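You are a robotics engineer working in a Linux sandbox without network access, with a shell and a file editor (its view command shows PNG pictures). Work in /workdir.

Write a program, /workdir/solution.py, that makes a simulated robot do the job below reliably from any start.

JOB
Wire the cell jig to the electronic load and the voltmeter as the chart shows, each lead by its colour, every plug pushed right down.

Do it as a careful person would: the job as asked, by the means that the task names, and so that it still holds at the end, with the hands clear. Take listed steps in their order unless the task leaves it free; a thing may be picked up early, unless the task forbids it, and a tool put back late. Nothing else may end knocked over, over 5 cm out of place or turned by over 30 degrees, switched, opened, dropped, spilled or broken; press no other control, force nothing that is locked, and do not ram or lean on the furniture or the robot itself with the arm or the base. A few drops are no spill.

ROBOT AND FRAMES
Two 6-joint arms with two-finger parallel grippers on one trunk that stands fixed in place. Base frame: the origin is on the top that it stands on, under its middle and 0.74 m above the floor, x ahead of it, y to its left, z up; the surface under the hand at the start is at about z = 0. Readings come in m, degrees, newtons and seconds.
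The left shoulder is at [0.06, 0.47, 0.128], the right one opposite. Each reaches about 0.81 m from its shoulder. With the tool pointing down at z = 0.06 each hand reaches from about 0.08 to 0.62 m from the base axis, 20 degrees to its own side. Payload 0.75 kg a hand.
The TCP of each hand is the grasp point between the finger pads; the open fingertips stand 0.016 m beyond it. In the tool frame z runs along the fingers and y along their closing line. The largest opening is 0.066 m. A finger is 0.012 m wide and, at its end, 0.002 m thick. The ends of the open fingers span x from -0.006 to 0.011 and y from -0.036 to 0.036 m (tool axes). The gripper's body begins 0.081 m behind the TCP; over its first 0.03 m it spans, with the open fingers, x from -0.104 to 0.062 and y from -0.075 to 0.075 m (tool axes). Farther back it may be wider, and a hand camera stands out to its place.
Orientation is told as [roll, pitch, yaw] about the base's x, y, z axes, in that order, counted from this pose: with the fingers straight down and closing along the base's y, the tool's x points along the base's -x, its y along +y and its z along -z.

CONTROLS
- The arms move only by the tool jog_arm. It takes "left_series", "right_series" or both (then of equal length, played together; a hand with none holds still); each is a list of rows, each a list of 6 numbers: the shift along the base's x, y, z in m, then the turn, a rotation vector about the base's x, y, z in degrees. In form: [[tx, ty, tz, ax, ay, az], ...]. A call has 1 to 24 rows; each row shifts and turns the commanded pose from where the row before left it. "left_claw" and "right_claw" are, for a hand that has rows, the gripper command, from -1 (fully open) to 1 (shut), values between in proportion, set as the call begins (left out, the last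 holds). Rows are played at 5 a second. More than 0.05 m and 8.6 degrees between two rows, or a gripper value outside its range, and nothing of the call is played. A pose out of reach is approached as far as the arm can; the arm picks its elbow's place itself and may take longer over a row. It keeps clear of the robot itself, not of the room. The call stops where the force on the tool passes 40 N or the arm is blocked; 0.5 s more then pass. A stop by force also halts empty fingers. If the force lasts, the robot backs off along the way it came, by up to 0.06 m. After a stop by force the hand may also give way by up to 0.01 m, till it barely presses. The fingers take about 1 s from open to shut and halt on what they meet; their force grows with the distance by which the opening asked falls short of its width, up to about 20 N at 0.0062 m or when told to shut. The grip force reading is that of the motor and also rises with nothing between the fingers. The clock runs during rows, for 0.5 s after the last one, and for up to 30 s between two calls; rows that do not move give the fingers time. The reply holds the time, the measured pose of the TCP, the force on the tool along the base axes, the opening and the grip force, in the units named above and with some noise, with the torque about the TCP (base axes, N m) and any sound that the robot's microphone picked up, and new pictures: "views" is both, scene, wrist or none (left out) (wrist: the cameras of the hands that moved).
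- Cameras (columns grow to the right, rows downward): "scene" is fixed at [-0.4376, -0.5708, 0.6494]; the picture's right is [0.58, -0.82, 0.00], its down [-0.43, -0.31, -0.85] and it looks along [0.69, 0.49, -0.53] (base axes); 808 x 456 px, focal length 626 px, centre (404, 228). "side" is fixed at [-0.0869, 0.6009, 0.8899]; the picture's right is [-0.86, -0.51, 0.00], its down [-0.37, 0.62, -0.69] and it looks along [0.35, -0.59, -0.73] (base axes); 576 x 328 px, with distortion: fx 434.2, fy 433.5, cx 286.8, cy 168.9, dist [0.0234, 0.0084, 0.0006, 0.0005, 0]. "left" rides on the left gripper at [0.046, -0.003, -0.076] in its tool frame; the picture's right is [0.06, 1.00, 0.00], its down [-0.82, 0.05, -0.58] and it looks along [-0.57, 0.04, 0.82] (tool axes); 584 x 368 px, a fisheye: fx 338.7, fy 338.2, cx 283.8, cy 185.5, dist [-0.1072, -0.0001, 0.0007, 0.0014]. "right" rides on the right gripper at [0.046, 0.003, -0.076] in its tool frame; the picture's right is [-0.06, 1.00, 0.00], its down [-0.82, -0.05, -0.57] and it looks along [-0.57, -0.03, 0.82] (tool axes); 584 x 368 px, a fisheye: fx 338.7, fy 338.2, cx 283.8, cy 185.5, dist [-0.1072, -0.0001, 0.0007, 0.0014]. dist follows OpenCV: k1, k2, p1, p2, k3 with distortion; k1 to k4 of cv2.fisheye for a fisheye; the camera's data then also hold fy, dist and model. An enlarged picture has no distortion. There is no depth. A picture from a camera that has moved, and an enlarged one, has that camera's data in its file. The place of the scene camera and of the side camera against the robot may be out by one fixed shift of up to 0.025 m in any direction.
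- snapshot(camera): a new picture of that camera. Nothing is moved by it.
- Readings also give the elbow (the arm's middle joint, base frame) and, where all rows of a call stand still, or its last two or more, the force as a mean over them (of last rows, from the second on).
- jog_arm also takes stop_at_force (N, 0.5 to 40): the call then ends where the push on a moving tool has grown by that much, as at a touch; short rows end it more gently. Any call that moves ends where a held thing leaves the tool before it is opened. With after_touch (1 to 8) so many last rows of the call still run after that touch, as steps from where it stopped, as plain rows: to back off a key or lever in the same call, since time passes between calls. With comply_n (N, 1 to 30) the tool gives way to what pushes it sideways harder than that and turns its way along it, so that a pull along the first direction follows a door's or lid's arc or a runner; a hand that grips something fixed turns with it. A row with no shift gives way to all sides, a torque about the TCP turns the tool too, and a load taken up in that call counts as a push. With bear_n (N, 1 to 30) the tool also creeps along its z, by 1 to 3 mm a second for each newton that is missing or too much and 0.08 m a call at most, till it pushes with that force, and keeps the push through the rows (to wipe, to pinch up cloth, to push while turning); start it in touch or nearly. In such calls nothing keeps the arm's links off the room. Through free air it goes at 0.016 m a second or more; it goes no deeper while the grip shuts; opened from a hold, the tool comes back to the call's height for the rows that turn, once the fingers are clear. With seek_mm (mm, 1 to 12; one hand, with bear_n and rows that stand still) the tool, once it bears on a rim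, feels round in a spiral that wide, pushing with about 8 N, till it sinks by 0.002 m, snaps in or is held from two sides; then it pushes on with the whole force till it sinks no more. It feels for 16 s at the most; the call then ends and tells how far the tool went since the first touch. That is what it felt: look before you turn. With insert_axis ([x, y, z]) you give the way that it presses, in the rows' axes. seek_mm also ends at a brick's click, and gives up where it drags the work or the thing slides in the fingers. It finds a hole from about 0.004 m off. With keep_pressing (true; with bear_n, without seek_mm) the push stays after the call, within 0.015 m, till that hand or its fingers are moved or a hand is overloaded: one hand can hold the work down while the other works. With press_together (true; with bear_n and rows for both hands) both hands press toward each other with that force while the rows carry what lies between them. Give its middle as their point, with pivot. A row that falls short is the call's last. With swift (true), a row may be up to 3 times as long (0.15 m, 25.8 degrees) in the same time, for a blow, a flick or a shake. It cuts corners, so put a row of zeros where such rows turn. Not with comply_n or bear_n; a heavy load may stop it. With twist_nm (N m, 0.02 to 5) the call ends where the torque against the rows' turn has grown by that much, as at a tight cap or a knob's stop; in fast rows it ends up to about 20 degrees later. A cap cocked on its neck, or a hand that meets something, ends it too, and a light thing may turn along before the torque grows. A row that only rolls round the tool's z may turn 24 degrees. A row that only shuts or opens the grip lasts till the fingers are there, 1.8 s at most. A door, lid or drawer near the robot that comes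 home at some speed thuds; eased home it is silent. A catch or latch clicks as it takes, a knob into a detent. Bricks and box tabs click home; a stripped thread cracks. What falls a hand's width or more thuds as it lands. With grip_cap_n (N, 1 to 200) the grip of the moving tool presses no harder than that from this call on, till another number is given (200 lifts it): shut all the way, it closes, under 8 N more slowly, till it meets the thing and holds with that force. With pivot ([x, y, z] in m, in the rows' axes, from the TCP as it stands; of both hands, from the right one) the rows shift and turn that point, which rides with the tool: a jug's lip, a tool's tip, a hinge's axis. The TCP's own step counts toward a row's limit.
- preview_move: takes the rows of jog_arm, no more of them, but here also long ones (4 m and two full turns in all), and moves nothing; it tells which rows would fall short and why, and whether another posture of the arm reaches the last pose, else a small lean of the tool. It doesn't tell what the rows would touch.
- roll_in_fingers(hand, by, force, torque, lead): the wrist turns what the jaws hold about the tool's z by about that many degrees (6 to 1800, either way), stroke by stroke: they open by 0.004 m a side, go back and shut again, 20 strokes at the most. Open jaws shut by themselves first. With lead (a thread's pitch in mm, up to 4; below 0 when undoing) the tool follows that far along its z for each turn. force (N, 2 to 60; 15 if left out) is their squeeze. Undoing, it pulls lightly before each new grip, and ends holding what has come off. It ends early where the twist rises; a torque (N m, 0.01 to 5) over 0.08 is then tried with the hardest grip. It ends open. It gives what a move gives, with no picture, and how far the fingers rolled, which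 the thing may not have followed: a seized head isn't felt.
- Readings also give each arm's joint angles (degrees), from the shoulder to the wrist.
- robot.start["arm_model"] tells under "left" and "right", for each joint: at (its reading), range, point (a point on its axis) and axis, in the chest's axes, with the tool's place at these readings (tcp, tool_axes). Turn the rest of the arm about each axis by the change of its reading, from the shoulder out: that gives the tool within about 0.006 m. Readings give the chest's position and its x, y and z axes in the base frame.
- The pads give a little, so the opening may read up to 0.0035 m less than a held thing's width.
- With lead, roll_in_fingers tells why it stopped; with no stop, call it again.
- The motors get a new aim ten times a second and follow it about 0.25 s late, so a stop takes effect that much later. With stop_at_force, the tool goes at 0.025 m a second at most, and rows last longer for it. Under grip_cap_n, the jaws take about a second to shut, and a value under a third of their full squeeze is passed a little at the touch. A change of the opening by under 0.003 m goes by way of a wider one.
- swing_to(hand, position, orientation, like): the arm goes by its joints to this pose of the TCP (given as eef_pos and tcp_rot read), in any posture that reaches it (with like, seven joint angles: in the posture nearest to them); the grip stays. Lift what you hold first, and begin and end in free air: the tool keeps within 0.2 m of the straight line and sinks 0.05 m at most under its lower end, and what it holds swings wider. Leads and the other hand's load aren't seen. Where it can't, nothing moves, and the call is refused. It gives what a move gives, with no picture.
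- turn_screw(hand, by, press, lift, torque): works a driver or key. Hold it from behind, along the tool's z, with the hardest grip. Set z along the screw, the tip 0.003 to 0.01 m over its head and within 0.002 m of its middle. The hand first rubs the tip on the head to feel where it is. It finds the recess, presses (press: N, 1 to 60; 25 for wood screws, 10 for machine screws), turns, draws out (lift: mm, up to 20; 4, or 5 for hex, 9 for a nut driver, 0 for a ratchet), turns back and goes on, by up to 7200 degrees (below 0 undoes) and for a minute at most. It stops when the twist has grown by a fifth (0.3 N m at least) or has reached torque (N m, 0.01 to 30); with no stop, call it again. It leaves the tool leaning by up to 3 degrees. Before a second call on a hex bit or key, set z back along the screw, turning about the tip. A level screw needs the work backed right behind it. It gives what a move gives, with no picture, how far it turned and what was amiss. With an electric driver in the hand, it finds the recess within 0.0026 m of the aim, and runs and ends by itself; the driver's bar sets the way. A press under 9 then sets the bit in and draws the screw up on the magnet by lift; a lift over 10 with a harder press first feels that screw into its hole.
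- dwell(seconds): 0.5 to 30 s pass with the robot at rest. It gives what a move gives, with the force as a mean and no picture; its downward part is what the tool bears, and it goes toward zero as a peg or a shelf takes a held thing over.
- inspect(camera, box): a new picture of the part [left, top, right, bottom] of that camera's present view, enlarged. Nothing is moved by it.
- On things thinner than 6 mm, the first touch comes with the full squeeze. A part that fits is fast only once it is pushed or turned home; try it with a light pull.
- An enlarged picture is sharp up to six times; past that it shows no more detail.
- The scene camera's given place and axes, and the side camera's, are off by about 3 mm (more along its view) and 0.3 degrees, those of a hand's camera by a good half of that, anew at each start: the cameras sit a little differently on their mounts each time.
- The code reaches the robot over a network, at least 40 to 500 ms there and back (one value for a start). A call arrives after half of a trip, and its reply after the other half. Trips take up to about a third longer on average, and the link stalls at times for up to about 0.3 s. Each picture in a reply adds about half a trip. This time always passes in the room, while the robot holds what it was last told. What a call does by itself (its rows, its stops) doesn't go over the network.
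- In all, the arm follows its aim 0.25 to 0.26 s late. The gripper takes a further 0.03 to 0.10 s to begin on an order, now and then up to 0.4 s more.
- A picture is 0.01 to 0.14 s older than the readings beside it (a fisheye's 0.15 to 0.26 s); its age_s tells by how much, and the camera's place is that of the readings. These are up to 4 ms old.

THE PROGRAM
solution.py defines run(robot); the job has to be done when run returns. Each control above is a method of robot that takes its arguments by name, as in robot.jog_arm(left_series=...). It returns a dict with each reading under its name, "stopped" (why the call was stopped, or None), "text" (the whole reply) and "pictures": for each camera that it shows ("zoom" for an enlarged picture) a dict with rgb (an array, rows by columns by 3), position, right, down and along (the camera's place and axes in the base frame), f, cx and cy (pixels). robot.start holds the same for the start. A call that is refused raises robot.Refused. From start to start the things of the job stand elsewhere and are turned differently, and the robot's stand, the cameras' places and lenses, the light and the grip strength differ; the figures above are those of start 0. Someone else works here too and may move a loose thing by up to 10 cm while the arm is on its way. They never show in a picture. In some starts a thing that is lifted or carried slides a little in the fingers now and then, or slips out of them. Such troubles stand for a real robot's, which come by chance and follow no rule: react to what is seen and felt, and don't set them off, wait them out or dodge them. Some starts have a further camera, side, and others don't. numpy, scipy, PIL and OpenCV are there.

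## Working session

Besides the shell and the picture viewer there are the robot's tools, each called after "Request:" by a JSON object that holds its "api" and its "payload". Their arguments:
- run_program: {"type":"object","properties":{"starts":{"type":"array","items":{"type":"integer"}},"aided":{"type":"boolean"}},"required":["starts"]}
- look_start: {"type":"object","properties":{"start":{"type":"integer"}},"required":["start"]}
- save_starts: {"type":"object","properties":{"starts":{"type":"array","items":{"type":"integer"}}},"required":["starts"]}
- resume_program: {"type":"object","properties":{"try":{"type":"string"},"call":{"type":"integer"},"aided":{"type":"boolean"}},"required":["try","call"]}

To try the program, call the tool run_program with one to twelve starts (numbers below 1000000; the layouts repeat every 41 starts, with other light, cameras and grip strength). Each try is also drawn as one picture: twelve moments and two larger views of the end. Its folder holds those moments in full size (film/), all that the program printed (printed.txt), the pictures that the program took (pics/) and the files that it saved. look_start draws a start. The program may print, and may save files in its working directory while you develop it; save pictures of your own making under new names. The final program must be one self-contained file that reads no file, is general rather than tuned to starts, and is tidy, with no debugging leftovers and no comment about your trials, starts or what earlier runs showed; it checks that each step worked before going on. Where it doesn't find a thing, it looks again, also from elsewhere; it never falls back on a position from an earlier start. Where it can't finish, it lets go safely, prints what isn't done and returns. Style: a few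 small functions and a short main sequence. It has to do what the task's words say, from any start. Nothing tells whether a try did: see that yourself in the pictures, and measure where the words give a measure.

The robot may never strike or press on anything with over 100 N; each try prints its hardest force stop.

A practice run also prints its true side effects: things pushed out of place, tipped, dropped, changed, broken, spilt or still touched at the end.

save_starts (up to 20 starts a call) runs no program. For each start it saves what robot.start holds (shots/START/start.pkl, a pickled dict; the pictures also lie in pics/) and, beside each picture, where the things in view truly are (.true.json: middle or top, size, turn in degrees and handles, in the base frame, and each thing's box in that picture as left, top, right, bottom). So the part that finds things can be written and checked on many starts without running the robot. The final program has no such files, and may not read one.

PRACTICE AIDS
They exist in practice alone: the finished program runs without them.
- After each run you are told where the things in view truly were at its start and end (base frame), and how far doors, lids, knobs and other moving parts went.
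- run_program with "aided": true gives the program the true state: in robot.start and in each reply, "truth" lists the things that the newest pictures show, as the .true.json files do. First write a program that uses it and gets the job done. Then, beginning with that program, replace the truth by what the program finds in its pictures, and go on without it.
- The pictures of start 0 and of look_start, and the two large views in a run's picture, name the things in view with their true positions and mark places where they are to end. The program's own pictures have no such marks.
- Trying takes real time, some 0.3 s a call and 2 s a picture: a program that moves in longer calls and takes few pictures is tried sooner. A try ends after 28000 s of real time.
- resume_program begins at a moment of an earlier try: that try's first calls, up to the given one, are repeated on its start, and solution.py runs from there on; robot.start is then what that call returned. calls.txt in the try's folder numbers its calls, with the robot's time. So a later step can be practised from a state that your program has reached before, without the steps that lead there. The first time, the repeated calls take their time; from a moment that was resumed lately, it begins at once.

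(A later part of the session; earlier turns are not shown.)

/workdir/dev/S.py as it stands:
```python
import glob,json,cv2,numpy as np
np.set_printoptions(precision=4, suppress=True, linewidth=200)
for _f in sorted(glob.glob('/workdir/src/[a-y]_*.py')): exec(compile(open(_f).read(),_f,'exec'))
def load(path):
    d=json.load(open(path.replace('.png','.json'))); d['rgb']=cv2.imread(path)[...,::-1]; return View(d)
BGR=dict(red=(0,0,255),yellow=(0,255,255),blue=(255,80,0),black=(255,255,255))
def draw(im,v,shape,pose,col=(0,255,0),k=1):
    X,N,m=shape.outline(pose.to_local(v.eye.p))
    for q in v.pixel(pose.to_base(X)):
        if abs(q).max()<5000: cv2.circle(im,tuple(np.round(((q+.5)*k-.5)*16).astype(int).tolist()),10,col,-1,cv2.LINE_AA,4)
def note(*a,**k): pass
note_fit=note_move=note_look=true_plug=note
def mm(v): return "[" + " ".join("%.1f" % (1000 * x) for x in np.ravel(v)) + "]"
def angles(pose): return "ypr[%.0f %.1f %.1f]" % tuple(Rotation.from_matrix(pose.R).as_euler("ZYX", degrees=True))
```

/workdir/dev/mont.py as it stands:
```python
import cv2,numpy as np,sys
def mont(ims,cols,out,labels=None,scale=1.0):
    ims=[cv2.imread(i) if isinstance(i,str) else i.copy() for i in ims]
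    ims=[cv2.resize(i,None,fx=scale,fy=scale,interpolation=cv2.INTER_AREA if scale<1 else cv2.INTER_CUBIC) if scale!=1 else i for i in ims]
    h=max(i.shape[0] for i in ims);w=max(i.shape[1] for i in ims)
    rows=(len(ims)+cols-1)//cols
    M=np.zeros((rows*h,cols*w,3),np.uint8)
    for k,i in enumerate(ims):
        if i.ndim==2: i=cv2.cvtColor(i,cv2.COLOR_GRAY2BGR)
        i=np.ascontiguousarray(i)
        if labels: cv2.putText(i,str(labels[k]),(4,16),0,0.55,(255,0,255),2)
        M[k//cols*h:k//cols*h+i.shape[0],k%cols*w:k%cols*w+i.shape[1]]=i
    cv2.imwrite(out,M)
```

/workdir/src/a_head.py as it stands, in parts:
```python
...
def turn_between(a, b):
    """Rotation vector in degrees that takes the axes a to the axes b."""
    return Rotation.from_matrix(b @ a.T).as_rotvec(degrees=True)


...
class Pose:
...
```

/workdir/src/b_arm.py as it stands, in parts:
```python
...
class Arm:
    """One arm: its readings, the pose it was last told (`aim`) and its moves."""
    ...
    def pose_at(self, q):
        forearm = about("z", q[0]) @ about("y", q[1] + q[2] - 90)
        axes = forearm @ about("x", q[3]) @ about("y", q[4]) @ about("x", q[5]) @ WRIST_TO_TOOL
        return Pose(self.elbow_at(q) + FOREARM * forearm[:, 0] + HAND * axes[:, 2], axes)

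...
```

View /workdir/runs/010_start7/film.png

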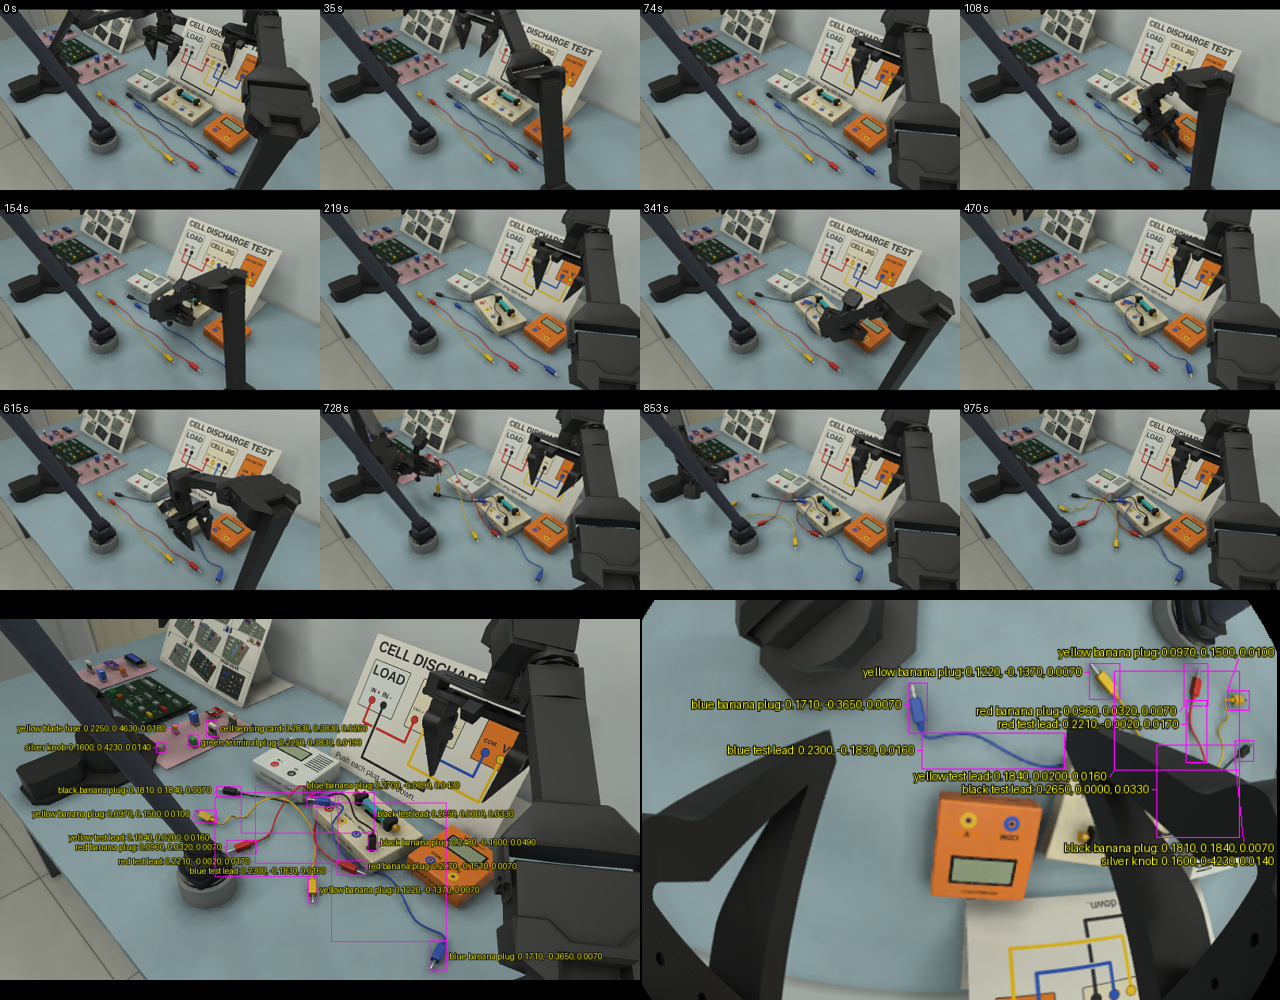

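```bash
cd /workdir && awk '$1>=66 && $1<=102' runs/010_start7/log2.txt | grep -v track | cut -c1-210 | sed 's/  */ /g'; tail -3 runs/010_start1/calls.txt | cut -c1-200; grep " mv " runs/010_start1/log2.txt | tail -1 | cut -c1-200;  grep " mv " runs/010_start6/log2.txt | tail -1 | cut -c1-200
cat > dev/show.py <<'EOF'
import sys
from S import *
from mont import mont
run=sys.argv[1]; F=[json.loads(l) for l in open(f'/workdir/runs/{run}/fits.jsonl')]
off=0; scale=0.7; cols=4; ns=[]
for a in sys.argv[2:]:
    if a[0]=='s': scale=float(a[1:])
    elif a[0]=='c': cols=int(a[1:])
    elif a[0]=='o': off=int(a[1:])
    else: ns.append(int(a))
ims=[]
for n in ns:
    v=load(glob.glob(f'/workdir/runs/{run}/pics/{n+off:03d}_zoom.png')[0]); im=v.rgb[...,::-1].astype(np.uint8).copy()
    for f in F:
        if f['n']==n: draw(im,v,globals()[f['shape']],Pose(np.array(f['p']),np.array(f['R'])))
    ims.append(im)
mont(ims,min(cols,len(ims)),'/workdir/dev/v/a.png',ns,scale)
EOF
cd dev && python show.py 010_start7 31 33 61 64 66 68 70 74 82 90 94 99
```

```text
 66 119.6 ins q0.98 ring [295.7 -128.3 35.4] tip [-55.6 -29.1 43.3] tilt [-0.7 -5.7] held q0.44 tip[-0.8 0.7 -2.8] ypr[0 2.0 2.0] F [-0.6 9.2 -2.5] TRUE [0.246, -0.168, 0.104] tilt 6
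 67 122.2 mv r 5 [270.2 -132.7 87.8] trail [-3.8 -24.3 -2.6] F [-1.3 -7.8 2.1] w 12.9 q [ 83 13 122 -70 62 132]
 68 122.2 ins q0.97 ring [293.2 -129.8 32.9] tip [-15.2 1.8 13.9] tilt [-5.5 0.5] held q0.35 tip[-1.0 1.0 -3.1] ypr[1 7.8 1.2] F [-1.3 -7.8 2.1] TRUE [0.289, -0.14, 0.076] tilt 3
 69 124.8 mv r 4 [280.6 -128.9 77.2] trail [-4.3 -16.8 0.6] F [1.5 1.2 2.5] w 12.9 q [ 83 17 122 -77 64 139]
 70 124.8 ins q0.96 ring [292.4 -130.4 32.0] tip [4.3 4.0 4.1] tilt [5.5 0.1] held q0.41 tip[-1.4 -0.3 -1.8] ypr[0 2.1 2.0] F [1.5 1.2 2.5] TRUE [0.301, -0.137, 0.066] tilt 9
 71 127.0 mv r 2 [281.7 -135.2 80.7] trail [-3.7 -23.3 -7.6] F [-1.2 -0.1 -6.7] w 12.9 q [ 81 14 122 -72 61 133]
 72 127.0 ins q0.97 ring [292.9 -130.3 32.9] tip [0.5 -1.3 6.0] tilt [0.2 0.1] held q0.44 tip[-1.4 0.8 -2.4] ypr[0 2.5 2.0] F [-1.2 -0.1 -6.7] TRUE [0.3, -0.142, 0.068] tilt 3
 73 130.1 mv r 6 [281.9 -132.2 74.0] trail [-2.5 -21.5 7.2] F [-5.6 -8.6 15.1] w 12.9 q [ 81 15 122 -73 60 134]
 74 130.1 ins q0.90 ring [292.9 -130.4 32.7] tip [2.5 1.3 -0.2] tilt [ 2.4 -0.4] held q0.40 tip[-0.9 0.9 -1.8] ypr[-0 0.5 2.3] F [-5.6 -8.6 15.1] TRUE [0.301, -0.139, 0.062] tilt 4
 74 130.1 on the panel; depth error [-0.6]
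 75 132.4 mv r 3 [281.3 -133.6 72.8] trail [-3.2 -22.0 -7.2] F [ 0.4 3.8 -6. ] w 12.9 q [ 80 14 122 -70 59 132]
 76 132.4 ins q0.90 ring [293.0 -130.8 33.2] tip [-6.8 0.8 -1.3] tilt [-7.5 1.1] held q0.29 tip[-0.9 0.7 -3.9] ypr[1 7.7 1.4] F [ 0.4 3.8 -6. ] TRUE [0.299, -0.141, 0.06] tilt 1
 77 134.5 mv r 2 [283.0 -134.6 73.0] trail [-1.6 -18.8 1.1] F [0.4 2.3 3.7] w 12.9 q [ 82 17 123 -76 64 138]
 78 134.5 ins q0.89 ring [292.4 -130.8 32.3] tip [5.3 -2.1 0.2] tilt [ 5.5 -1.1] held q0.39 tip[-1.1 0.0 -2.5] ypr[-0 1.4 2.0] F [0.4 2.3 3.7] TRUE [0.303, -0.143, 0.062] tilt 8
 79 136.9 mv r 3 [280.5 -135.2 79.9] trail [-4.2 -24.1 -7.9] F [-1. 0.6 -5.2] w 12.9 q [ 81 14 123 -72 60 134]
 80 136.9 ins q0.96 ring [292.6 -130.3 33.2] tip [-0.8 -1.3 5.4] tilt [0.4 0.5] held q0.45 tip[-1.1 0.4 -2.4] ypr[-0 2.0 1.9] F [-1. 0.6 -5.2] TRUE [0.299, -0.143, 0.068] tilt 3
 81 139.0 mv r 2 [280.7 -132.6 75.2] trail [-4.9 -22.3 -0.8] F [-0.1 -7.3 1.4] w 12.9 q [ 81 14 122 -71 60 133]
 82 139.0 ins q0.90 ring [292.9 -131.1 32.8] tip [-0.8 1.0 0.4] tilt [ 0.8 -0.2] held q0.37 tip[-1.2 0.3 -2.3] ypr[-0 0.5 2.4] F [-0.1 -7.3 1.4] TRUE [0.299, -0.14, 0.063] tilt 2
 83 141.2 mv r 3 [281.0 -133.1 70.2] trail [-5.7 -20.0 2.2] F [-2.8 -3.8 5.3] w 12.9 q [ 80 15 122 -71 60 133]
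 84 141.2 ins q0.90 ring [292.8 -131.3 32.8] tip [-0.6 0.2 -4.3] tilt [ 1.7 -0.4] held q0.39 tip[-0.8 0.2 -2.9] ypr[-0 -0.9 2.1] F [-2.8 -3.8 5.3] TRUE [0.299, -0.141, 0.058] tilt 2
 85 143.4 mv r 2 [281.2 -133.4 65.8] trail [-5.5 -20.5 1.7] F [-3.9 -3.4 5.8] w 12.9 q [ 80 16 122 -71 59 134]
 86 143.4 ins q0.90 ring [292.9 -131.5 33.1] tip [-0.7 0.2 -8.8] tilt [ 0.3 -0.2] held q0.38 tip[-0.8 0.6 -2.2] ypr[-0 0.4 2.3] F [-3.9 -3.4 5.8] TRUE [0.299, -0.141, 0.054] tilt 2
 87 145.4 mv r 2 [281.3 -133.3 63.6] trail [-5.5 -20.7 3.5] F [-6.5 -5.5 11.4] w 12.9 q [ 80 16 122 -71 59 134]
 88 145.4 ins q0.88 ring [292.7 -131.7 32.9] tip [1.5 0.1 -11.0] tilt [ 4.2 -0.6] held q0.34 tip[-0.8 0.6 -2.5] ypr[-0 -3.6 3.0] F [-6.5 -5.5 11.4] TRUE [0.299, -0.141, 0.051] tilt 2
 89 147.5 mv r 2 [281.3 -133.2 60.4] trail [-5.6 -20.9 4.3] F [-7.3 -4.1 12.5] w 12.9 q [ 80 17 122 -71 59 135]
 90 147.5 ins q0.66 ring [292.4 -132.1 32.6] tip [2.2 0.0 -14.6] tilt [ 4.6 -1. ] held q0.30 tip[-1.5 0.6 -2.4] ypr[-1 -3.7 3.7] F [-7.3 -4.1 12.5] TRUE [0.3, -0.141, 0.048] tilt 2
 91 149.6 mv r 2 [281.5 -132.9 57.7] trail [-5.4 -20.8 5.6] F [-7.6 -9.3 16. ] w 12.9 q [ 80 17 122 -72 59 135] !! None snap 
 92 149.6 ins q0.60 ring [292.7 -132.0 32.7] tip [-3.0 0.3 -17.1] tilt [ 0.8 -1.1] held q0.21 tip[-1.2 0.7 -5.3] ypr[-0 0.1 1.7] F [-7.6 -9.3 16. ] TRUE [0.3, -0.14, 0.046] tilt 2
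 93 151.8 mv r 2 [281.9 -132.7 57.4] trail [-5.1 -20.9 9.3] F [-9.4 -9.3 21.2] w 12.9 q [ 81 17 122 -72 59 136]
 94 151.8 ins q0.61 ring [292.4 -132.2 32.9] tip [-3.7 0.5 -17.2] tilt [-1. -1.] held q0.30 tip[-1.1 0.3 -5.6] ypr[-0 2.2 0.3] F [-9.4 -9.3 21.2] TRUE [0.3, -0.14, 0.046] tilt 1
 95 154.0 mv r 2 [282.1 -132.7 57.2] trail [-4.9 -21.2 13.1] F [-12.6 -13.1 27.4] w 12.9 q [ 81 18 122 -73 59 136]
 96 154.0 ins q0.60 ring [292.4 -132.0 32.7] tip [-6.0 0.8 -17.1] tilt [-4.3 -0.7] held q0.26 tip[-1.6 0.6 -6.3] ypr[-0 5.9 -0.2] F [-12.6 -13.1 27.4] TRUE [0.3, -0.14, 0.046] tilt 1
 97 156.3 mv r 2 [282.2 -132.6 57.2] trail [-4.9 -21.3 17.1] F [-0.5 1.4 1.5] w 12.9 q [ 81 18 122 -73 60 137] !! stopped in row 2 (right hand): the force on the tool passed its limit at 40 N (the rea
 98 157.5 mv r 1 [282.1 -132.7 57.2] trail [-0.1 -0.1 0.6] F [-2.5 -0.5 3. ] w 12.9 q [ 81 18 122 -73 60 137]
 99 157.5 ins q0.60 ring [292.5 -132.3 32.6] tip [-5.9 0.7 -17.1] tilt [-4.6 -0.6] held q0.27 tip[-1.7 0.1 -5.9] ypr[-1 6.7 -0.4] F [-2.5 -0.5 3. ] TRUE [0.3, -0.14, 0.046] tilt 1
 99 157.5 SETBACK the plug did not go home in the black socket of the jig
 99 157.5 lay down at [220.0 -150.0 6.9] ypr[-90 0.0 0.0]
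 100 163.0 mv r 23 [233.1 -138.5 99.9] trail [13.8 1.9 57.9] F [ 3. 12. 0.9] w 0.0 q [ 74 25 87 -22 97 9] !! stopped in row 19 (right hand): the held thing left the tool; the commanded pose is now 
 101 165.6 mv r 11 [234.7 -137.0 87.2] trail [15.4 3.4 67.2] F [ 0.3 -0.7 7.1] w 0.0 q [ 72 25 88 -18 94 -5] !! stopped in row 8 (right hand): the force on the tool passed its limit at 50 N (the readi
 102 167.2 mv r 1 [243.9 -139.1 89.7] trail [9.2 -2.1 2.5] F [5.8 5.3 8.2] w 28.9 q [ 71 25 88 -19 94 -5]
8 11.0 s jog_arm
9 11.0 s inspect
10 12.8 s jog_arm
  10   12.8     mv r 6 [403.9 -85.9 203.4] trail [-8.7 -66.6 -0.6] F [-6.8 -6.6 -2. ] w 66.0 q [ 45  50  16   8 121  50] !! None None t: 12.8
  11   17.6     mv l 11 [370.8 68.3 228.0] trail [-47.7 59.2 24.0] F [-3.9  2.7 -3.7] w 66.1 q [-49  49  13 -10 124 -55] !! None None t: 17.6Traceback (most recent call last):
  File "/workdir/dev/show.py", line 13, in <module>
    v=load(glob.glob(f'/workdir/runs/{run}/pics/{n+off:03d}_zoom.png')[0]); im=v.rgb[...,::-1].astype(np.uint8).copy()
           ~~~~~~~~~~~~~~~~~~~~~~~~~~~~~~~~~~~~~~~~~~~~~~~~~~~~~~~~~~~^^^
IndexError: list index out of range
```

View /workdir/dev/v/a.png

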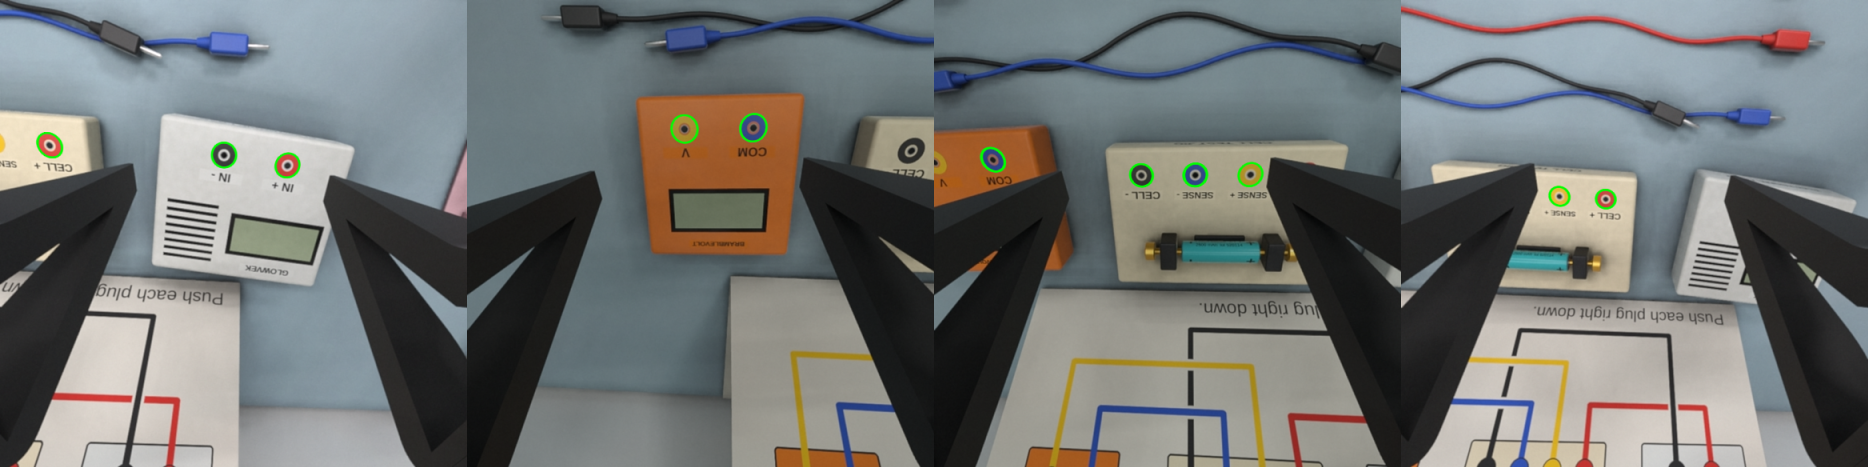

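```bash
cd /workdir; ls runs/010_start7/pics | grep png | head -30 | tr '\n' ' '; ls runs/010_start7/pics | grep -c png; ls runs/010_start7/pics | grep png | tail -5 | tr '\n' ' '; sed -n 18,34p runs/010_start7/calls.txt | cut -c1-300; grep -E "stopped in" runs/010_start7/log2.txt | sed 's/.*!!//' | cut -c1-420; grep -rhoE "[^.]*short[^.]*\." runs/00*/printed.txt runs/00*/log.txt 2>/dev/null | head -3
```

```text
000_left.png 000_right.png 000_scene.png 000_side.png 005_zoom.png 008_zoom.png 011_zoom.png 014_zoom.png 018_zoom.png 020_zoom.png 024_zoom.png 027_zoom.png 031_zoom.png 033_zoom.png 037_zoom.png 040_zoom.png 042_zoom.png 049_zoom.png 052_zoom.png 056_zoom.png 058_zoom.png 065_zoom.png 069_zoom.png 072_zoom.png 074_zoom.png 076_zoom.png 079_zoom.png 083_zoom.png 085_zoom.png 088_zoom.png 207
587_zoom.png 589_zoom.png 592_zoom.png 594_zoom.png 596_zoom.png 18 31.5 s jog_arm
19 31.9 s inspect
20 35.3 s jog_arm
21 35.8 s inspect
22 40.0 s jog_arm
23 42.3 s jog_arm
24 42.8 s inspect
25 46.7 s jog_arm
26 47.3 s inspect
27 49.9 s jog_arm
28 51.0 s jog_arm
29 51.5 s inspect
30 57.0 s jog_arm
31 57.4 s inspect
32 59.8 s jog_arm
33 60.2 s inspect
34 61.8 s jog_arm
 stopped in row 2 (right hand): the force on the tool passed its limit at 40 N (the readings are from after the stop); the commanded pose is now the measured one None 
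 stopped in row 19 (right hand): the held thing left the tool; the commanded pose is now the measured one None 
 stopped in row 8 (right hand): the force on the tool passed its limit at 50 N (the readings are from after the stop); the commanded pose is now the measured one None 
 stopped in row 5 (left hand): the force on the tool passed its limit at 40 N (the readings are from after the stop); the commanded pose is now the measured one None 
right hand would fall short: row 1, 2 (row 1: joint 5 at its end (1 is at the shoulder); short by 0.
```

```bash
cd /workdir/dev && cat >> S.py <<'EOF'
def pics(run):
    calls=[int(l.split()[0]) for l in open(f'/workdir/runs/{run}/calls.txt') if 'inspect' in l]
    files=sorted(glob.glob(f'/workdir/runs/{run}/pics/*_zoom.png'),key=lambda f:int(f.split('/')[-1].split('_')[0]))
    return dict(zip(calls[::-1],files[::-1]))
def fits(run): return [json.loads(l) for l in open(f'/workdir/runs/{run}/fits.jsonl')]
EOF
sed -i "s|v=load(glob.glob(.*)\[0\]);|v=load(pics(run)[n+off]);|" show.py && python show.py 010_start7 31 33 61 64 66 68 70 74 82 90 94 99
```

```text
(no output)
```

View /workdir/dev/v/a.png

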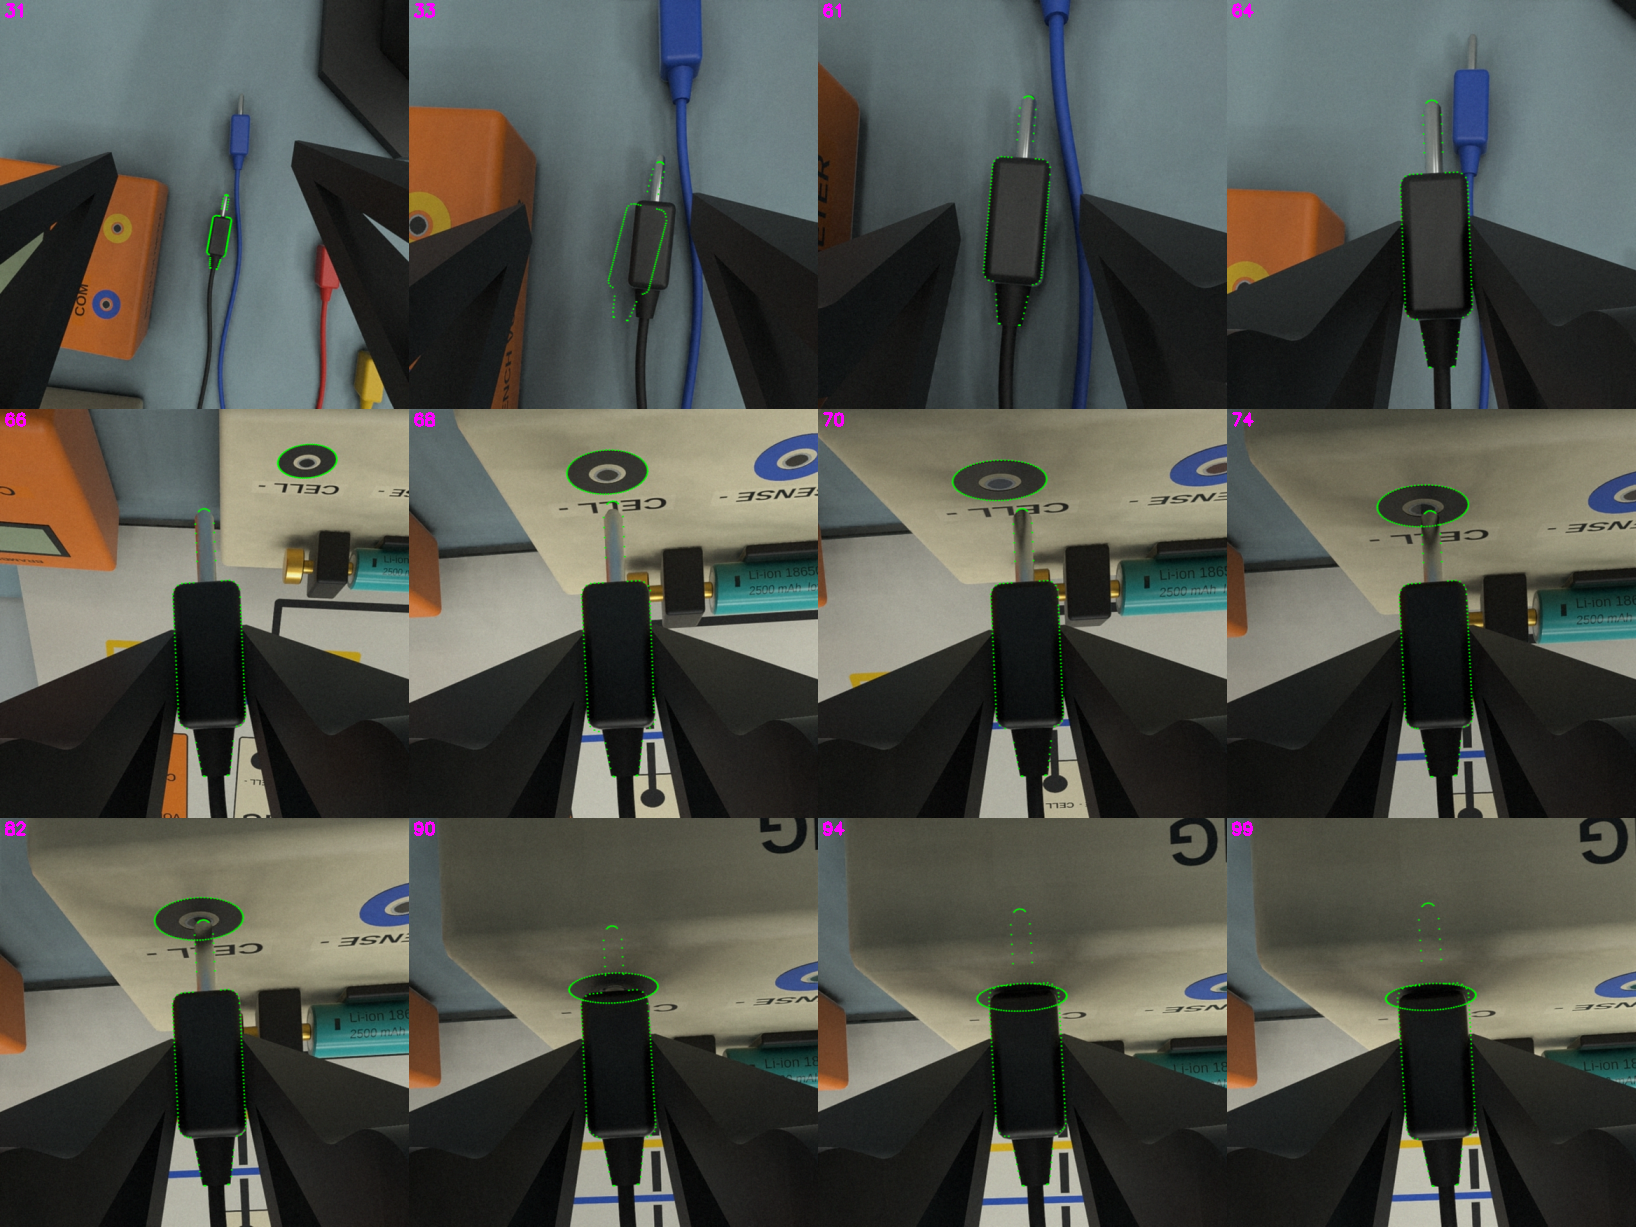

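```bash
cd /workdir && grep -E "pick|insert|closed|held q.*\] *$| ins |panel" runs/010_start7/log.txt | awk '$1>=150 && $1<=310' | sed 's/  */ /g; s/ring \[[^]]*\]//' | cut -c1-170; cd dev; python show.py 010_start7 172 197 207 247 306 372 423 446 468 492 517 539 s0.6 c6
```

```text
 155 264.2 pick left blue cost 0.0 [126, 0, 0]
 168 282.8 closed w 12.9 miss [-2.7 2.3 4.6]
 170 285.1 held q0.36 tip[-2.6 -0.4 1.3] ypr[-1 0.6 -1.5]
 170 285.1 insert the blue socket of the jig cost 0.0 az 0
 182 313.1 pick right blue cost 0.0 [126, 0, 0]
 191 328.8 closed w 12.9 miss [-0.6 1.6 0.1]
 193 330.9 held q0.47 tip[-0.8 -0.7 -3.3] ypr[-0 -0.8 -1.4]
 193 330.9 insert the blue socket of the voltmeter cost 0.1 az 0
 195 336.2 ins q0.99  tip [-49.3 -29.5 46.5] tilt [-1.1 -5. ] held q0.47 tip[-0.5 0.0 -2.2] ypr[-1 -1.0 -1.6] F [-0.5 9.1 -2.2] TRUE [0.25, -0.282, 0.114] tilt 5
 197 338.6 ins q0.97  tip [-11.1 -1.8 13.0] tilt [-3.3 -0.5] held q0.40 tip[-1.5 0.5 -2.1] ypr[-1 2.9 -1.6] F [-3.2 -6.4 1.2] TRUE [0.289, -0.256, 0.081] tilt 3
 199 340.9 ins q0.97  tip [2.4 3.6 4.8] tilt [3.7 0.5] held q0.48 tip[-0.8 -0.3 -2.9] ypr[-1 -0.9 -1.3] F [0.2 1.5 3.3] TRUE [0.299, -0.251, 0.073] tilt 6
 201 343.1 ins q0.97  tip [1.4 -1.3 4.9] tilt [0.6 0.3] held q0.49 tip[-1.0 -0.2 -2.8] ypr[-1 -0.7 -1.2] F [-1.6 0.1 -7.2] TRUE [0.299, -0.256, 0.073] tilt 3
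 203 345.2 ins q0.90  tip [0.5 -0.3 -1.0] tilt [ 1.4 -0.7] held q0.48 tip[-0.9 0.0 -2.7] ypr[-1 -2.5 -1.3] F [-1.5 -6. 0.9] TRUE [0.298, -0.255, 0.067] tilt 2
 205 347.3 ins q0.88  tip [1.2 0.2 -3.0] tilt [ 2.3 -0.6] held q0.44 tip[-2.2 -0.4 -3.3] ypr[-1 -4.1 -0.9] F [-7.5 0.6 10.4] TRUE [0.298, -0.254, 0.065] tilt 1
 205 347.3 on the panel; depth error [-4.0]
 207 349.5 ins q0.94  tip [-12.1 0.3 6.7] tilt [-13.3 1.3] held q0.25 tip[-1.6 -0.3 -3.7] ypr[-1 8.9 -1.0] F [-0.7 1.3 -6.3] TRUE [0.298, -0.255, 0.072] tilt 2
 209 351.9 ins q0.94  tip [6.0 0.8 2.7] tilt [ 4.6 -0.6] held q0.40 tip[-1.1 -0.1 -2.3] ypr[-1 4.0 -0.9] F [0.8 1.2 5. ] TRUE [0.306, -0.253, 0.07] tilt 11
 211 354.2 ins q0.96  tip [0.6 -0.2 5.8] tilt [3.6 0.4] held q0.44 tip[-1.0 0.1 -2.6] ypr[-1 1.2 -0.9] F [-1.6 -0.3 -6.6] TRUE [0.301, -0.255, 0.073] tilt 7
 213 357.0 ins q0.90  tip [1.8 2.3 1.4] tilt [-1.1 -0.1] held q0.34 tip[-1.3 0.4 -2.3] ypr[-1 3.8 -0.9] F [ -8. -13.2 20.7] TRUE [0.305, -0.252, 0.068] tilt 5
 213 357.0 on the panel; depth error [-0.7]
 215 359.0 ins q0.90  tip [4.0 2.4 0.2] tilt [-1.4 1. ] held q0.34 tip[-1.5 0.1 -3.2] ypr[-1 4.3 -0.9] F [5.4 4.2 9.8] TRUE [0.304, -0.253, 0.068] tilt 6
 217 361.2 ins q0.88  tip [-5.8 -0.7 -1.5] tilt [-0. -0.1] held q0.27 tip[-2.3 -0.3 -6.4] ypr[-1 3.8 -1.0] F [4.6 6.2 0.9] TRUE [0.295, -0.255, 0.067] tilt 6
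 219 363.2 ins q0.92  tip [-9.3 -3.9 0.4] tilt [-5.4 -0.6] held q0.21 tip[-2.2 0.6 -9.5] ypr[-1 8.6 -1.5] F [-1.4 0.3 -7.2] TRUE [0.3, -0.258, 0.069] tilt 6
 221 365.4 ins q0.95  tip [8.5 -0.8 1.7] tilt [ 1.3 -0.4] held q0.28 tip[-1.0 -0.3 -3.1] ypr[-1 7.0 -1.3] F [0.7 1.5 3.5] TRUE [0.308, -0.255, 0.07] tilt 11
 223 367.6 ins q0.96  tip [4.7 -0.4 7.4] tilt [7.2 0.1] held q0.51 tip[-1.7 -0.3 -2.8] ypr[-1 0.3 -0.9] F [ 1.4 4.1 -5.3] TRUE [0.3, -0.255, 0.075] tilt 10
 225 369.9 ins q0.90  tip [-0.5 1.3 -0.1] tilt [0.9 0.4] held q0.32 tip[-1.2 0.5 -4.5] ypr[-1 0.4 -1.3] F [-8.9 -9. 9.7] TRUE [0.3, -0.254, 0.068] tilt 4
 225 369.9 on the panel; depth error [-0.9]
 227 371.9 ins q0.89  tip [-0.3 1.7 0.3] tilt [-1.3 0.4] held q0.33 tip[-1.3 -0.0 -4.1] ypr[-1 1.4 -1.4] F [ 0. -0.3 -3. ] TRUE [0.301, -0.253, 0.068] tilt 3
 229 373.8 ins q0.90  tip [-1.2 1.3 0.3] tilt [-1.5 0. ] held q0.34 tip[-1.3 -0.4 -4.0] ypr[-1 1.7 -1.5] F [3.8 6.8 0.1] TRUE [0.3, -0.254, 0.068] tilt 3
 231 375.7 ins q0.90  tip [-1.1 -0.3 -0.1] tilt [ 2.8 -0.5] held q0.31 tip[-1.4 -0.1 -5.5] ypr[-1 -1.0 -1.9] F [1. 0.8 5.5] TRUE [0.299, -0.255, 0.068] tilt 5
 233 377.7 ins q0.90  tip [-2.0 0.6 0.3] tilt [-4.1 0.3] held q0.26 tip[-1.7 -0.2 -5.0] ypr[-1 4.5 -2.1] F [-6.2 -4.9 5.3] TRUE [0.302, -0.254, 0.068] tilt 3
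 233 377.7 on the panel; depth error [-0.2]
 235 379.9 ins q0.90  tip [0.2 1.9 0.2] tilt [-5. -0.2] held q0.26 tip[-1.2 -0.1 -3.4] ypr[-1 8.7 -2.3] F [-2.8 0.7 11.1] TRUE [0.302, -0.253, 0.068] tilt 6
 237 381.8 ins q0.87  tip [0.9 -1.6 -0.3] tilt [ 0.4 -0.3] held q0.26 tip[-1.4 -0.2 -3.2] ypr[-1 7.9 -2.2] F [0.9 2.2 5.2] TRUE [0.3, -0.256, 0.068] tilt 11
 239 384.0 ins q0.95  tip [-0.5 -1.5 5.4] tilt [0.2 0. ] held q0.27 tip[-1.2 -0.3 -3.3] ypr[-1 8.2 -2.1] F [ 0.3 6. -5.6] TRUE [0.299, -0.256, 0.074] tilt 11
 241 386.1 ins q0.89  tip [0.6 -1.3 -0.4] tilt [ 1.6 -0.3] held q0.27 tip[-1.5 0.0 -3.5] ypr[-1 6.5 -2.0] F [-2.5 -6.4 3.6] TRUE [0.299, -0.256, 0.068] tilt 11
 243 388.2 ins q0.89  tip [0.1 0.9 -0.4] tilt [-2.4 -0.3] held q0.26 tip[-1.6 -0.0 -3.8] ypr[-1 10.1 -2.3] F [-6.7 -9. 11.3] TRUE [0.302, -0.253, 0.068] tilt 10
 243 388.2 on the panel; depth error [-1.4]
 245 390.1 ins q0.88  tip [-0.3 1.4 -0.0] tilt [-0. 0.6] held q0.26 tip[-1.7 -0.4 -3.4] ypr[-1 9.0 -2.4] F [3.6 1.8 6.6] TRUE [0.3, -0.253, 0.068] tilt 12
 247 392.2 ins q0.89  tip [1.3 1.9 -0.3] tilt [ 1.9 -0.2] held q0.26 tip[-1.7 0.2 -3.2] ypr[-1 7.9 -2.3] F [-4.4 -4. 17.3] TRUE [0.301, -0.252, 0.068] tilt 13
 247 392.2 on the panel; depth error [-2.4]
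 293 485.5 pick right blue cost 1.1 [116, 0, 0]
 302 499.9 closed w 12.9 miss [-0.6 1.1 -0.5]
 304 502.1 held q0.52 tip[-0.3 0.1 -4.0] ypr[0 10.5 0.5]
 304 502.1 insert the blue socket of the voltmeter cost 0.3 az 0
```

View /workdir/dev/v/a.png

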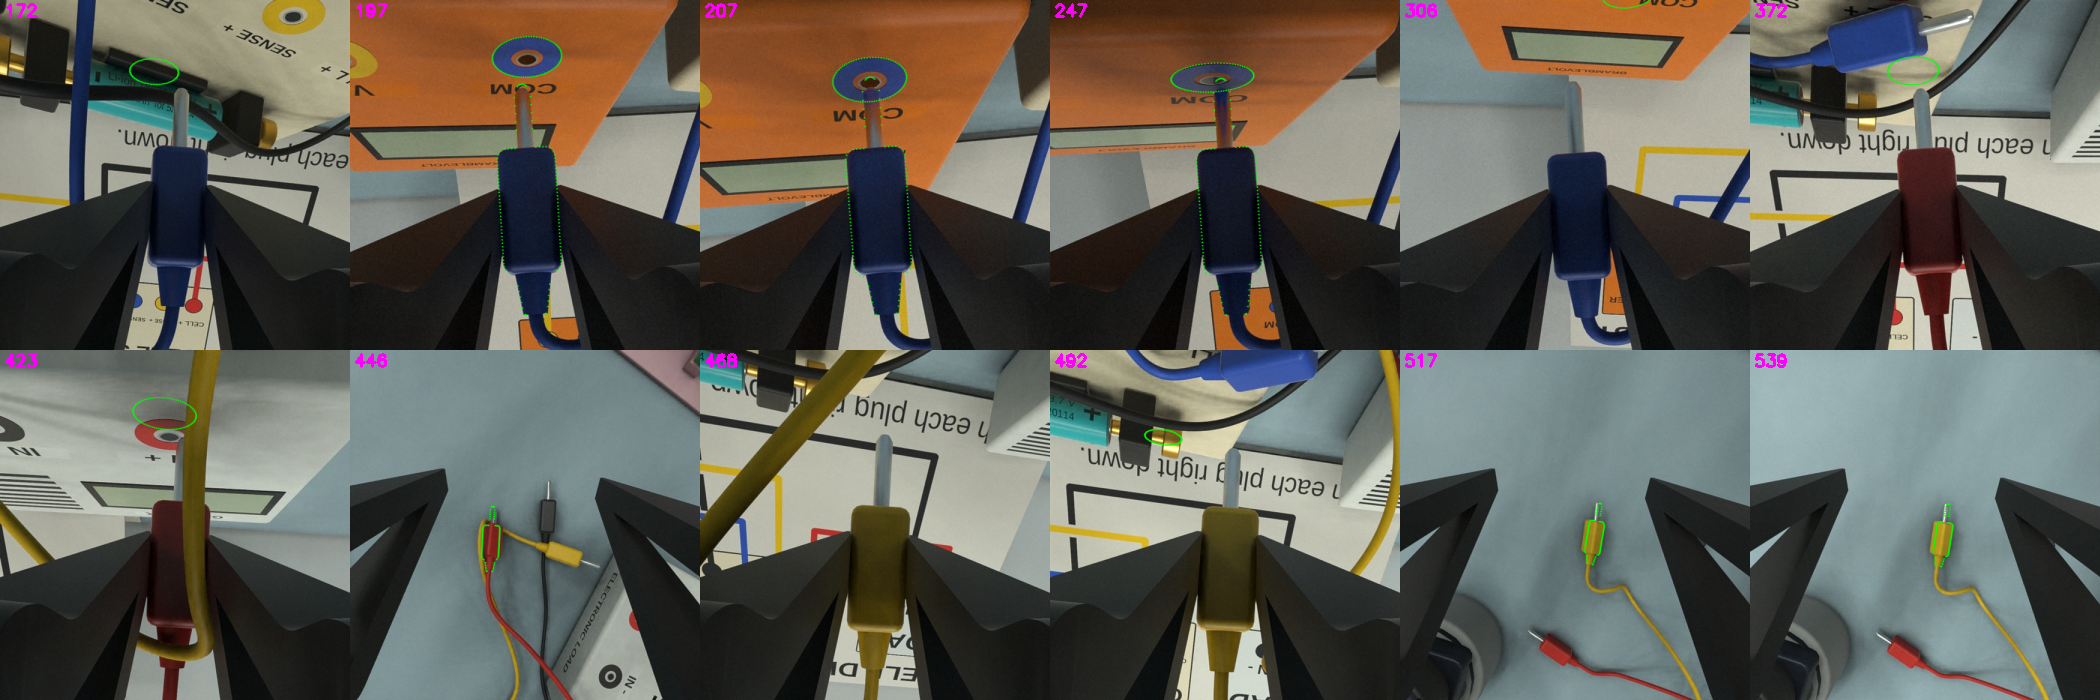

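```bash
cd /workdir/dev && cat > t6.py <<'EOF'
from S import *
import sys,pickle
np.set_printoptions(precision=2)
class R: start=pickle.load(open('../shots/1/start.pkl','rb'))
M=[json.loads(l) for l in open(f'../runs/{sys.argv[1]}/moves.jsonl')]
lo,hi=int(sys.argv[2]),int(sys.argv[3]); M=[m for m in M if lo<=m['n']<=hi]; A=Arm(R,M[0]['arm']); X=[]
for a,b in zip(M,M[1:]):
    q=np.array(b['q']); P=A.pose_at(q); J=np.array([np.r_[(A.pose_at(q+d*.01).p-P.p)/np.radians(.01),turn_between(P.R,A.pose_at(q+d*.01).R)/.01] for d in np.eye(6)])
    tau=-J@np.r_[b['F'],b['M']]; X.append(np.r_[b['aim']-q,tau])
    if len(X)<17: print(b['n'],'dq',q-a['q'],'lag',b['aim']-q)
X=np.array(X); print('k Nm/rad',[round(np.polyfit(np.radians(X[:,j]),X[:,6+j],1)[0]) for j in range(6)],[round(np.corrcoef(X[:,j],X[:,6+j])[0,1],2) for j in range(6)])
EOF
python t6.py 010_start7 194 247; python t6.py 010_start7 66 96 | tail -1
```

```text
196 dq [ -9.02  11.23  -0.76 -13.13 -11.02  13.77] lag [ 0.72  4.7  -4.57  0.52  0.72  0.92]
198 dq [-0.58  4.49  0.55 -7.47  0.17  8.66] lag [ 0.85  4.35 -3.74  1.02  1.34  0.25]
200 dq [-2.   -2.22 -0.36  3.52 -2.45 -4.99] lag [ 0.96  3.31 -4.48  1.64  0.74 -0.27]
202 dq [-0.    1.03 -0.27  0.53 -0.57 -0.65] lag [ 1.15  4.   -4.61  1.87  1.07 -0.36]
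204 dq [-0.75 -0.3   0.04  0.11 -1.35 -0.43] lag [ 0.89  4.39 -4.05  1.99  0.62  0.22]
206 dq [-1.49 -2.58 -1.05  4.73 -1.61 -4.64] lag [ 1.04  3.33 -4.46  1.46  0.84 -0.16]
208 dq [  5.47   8.99   2.77 -15.33  11.11  19.55] lag [ 1.24  3.89 -4.06  1.98  1.38 -0.94]
210 dq [-0.74 -3.82 -0.22  4.24 -3.22 -4.99] lag [ 0.6   3.06 -4.84  2.21  0.57 -1.18]
212 dq [-1.95  0.18 -1.09  1.03 -2.65 -2.82] lag [ 0.61  4.99 -4.54  3.07 -0.48 -0.76]
214 dq [ 0.29  0.19  0.04 -0.06  0.51  1.82] lag [ 1.47  4.05 -3.39  2.71  0.48 -0.95]
216 dq [ 2.13 -0.04  1.12 -0.01  1.66  0.6 ] lag [ 1.08  3.36 -3.82  2.65  0.86 -1.24]
218 dq [-1.13 -0.54 -0.3   1.07 -0.42 -2.36] lag [ 0.77  3.27 -4.72  1.61  0.84 -0.41]
220 dq [ 0.6   3.63  0.58 -6.55  3.5   7.49] lag [ 1.23  3.93 -4.17  1.95  1.27 -1.12]
222 dq [ 1.55 -2.29  0.01  2.96  0.22 -2.26] lag [ 0.98  3.44 -4.27  1.54  0.69 -0.26]
224 dq [-3.2  -2.31 -1.21  4.58 -6.28 -6.7 ] lag [ 0.87  4.38 -4.75  1.99 -0.01  0.05]
226 dq [-0.91 -0.65 -0.4   0.93 -1.38 -2.02] lag [ 0.98  3.79 -4.5   2.35  0.43 -0.76]
k Nm/rad [-30, 151, 227, 23, 95, 1] [np.float64(-0.21), np.float64(0.74), np.float64(0.94), np.float64(0.3), np.float64(0.71), np.float64(0.06)]
k Nm/rad [59, 242, 126, -29, 141, 5] [np.float64(0.36), np.float64(0.95), np.float64(0.84), np.float64(-0.56), np.float64(0.84), np.float64(0.62)]
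```

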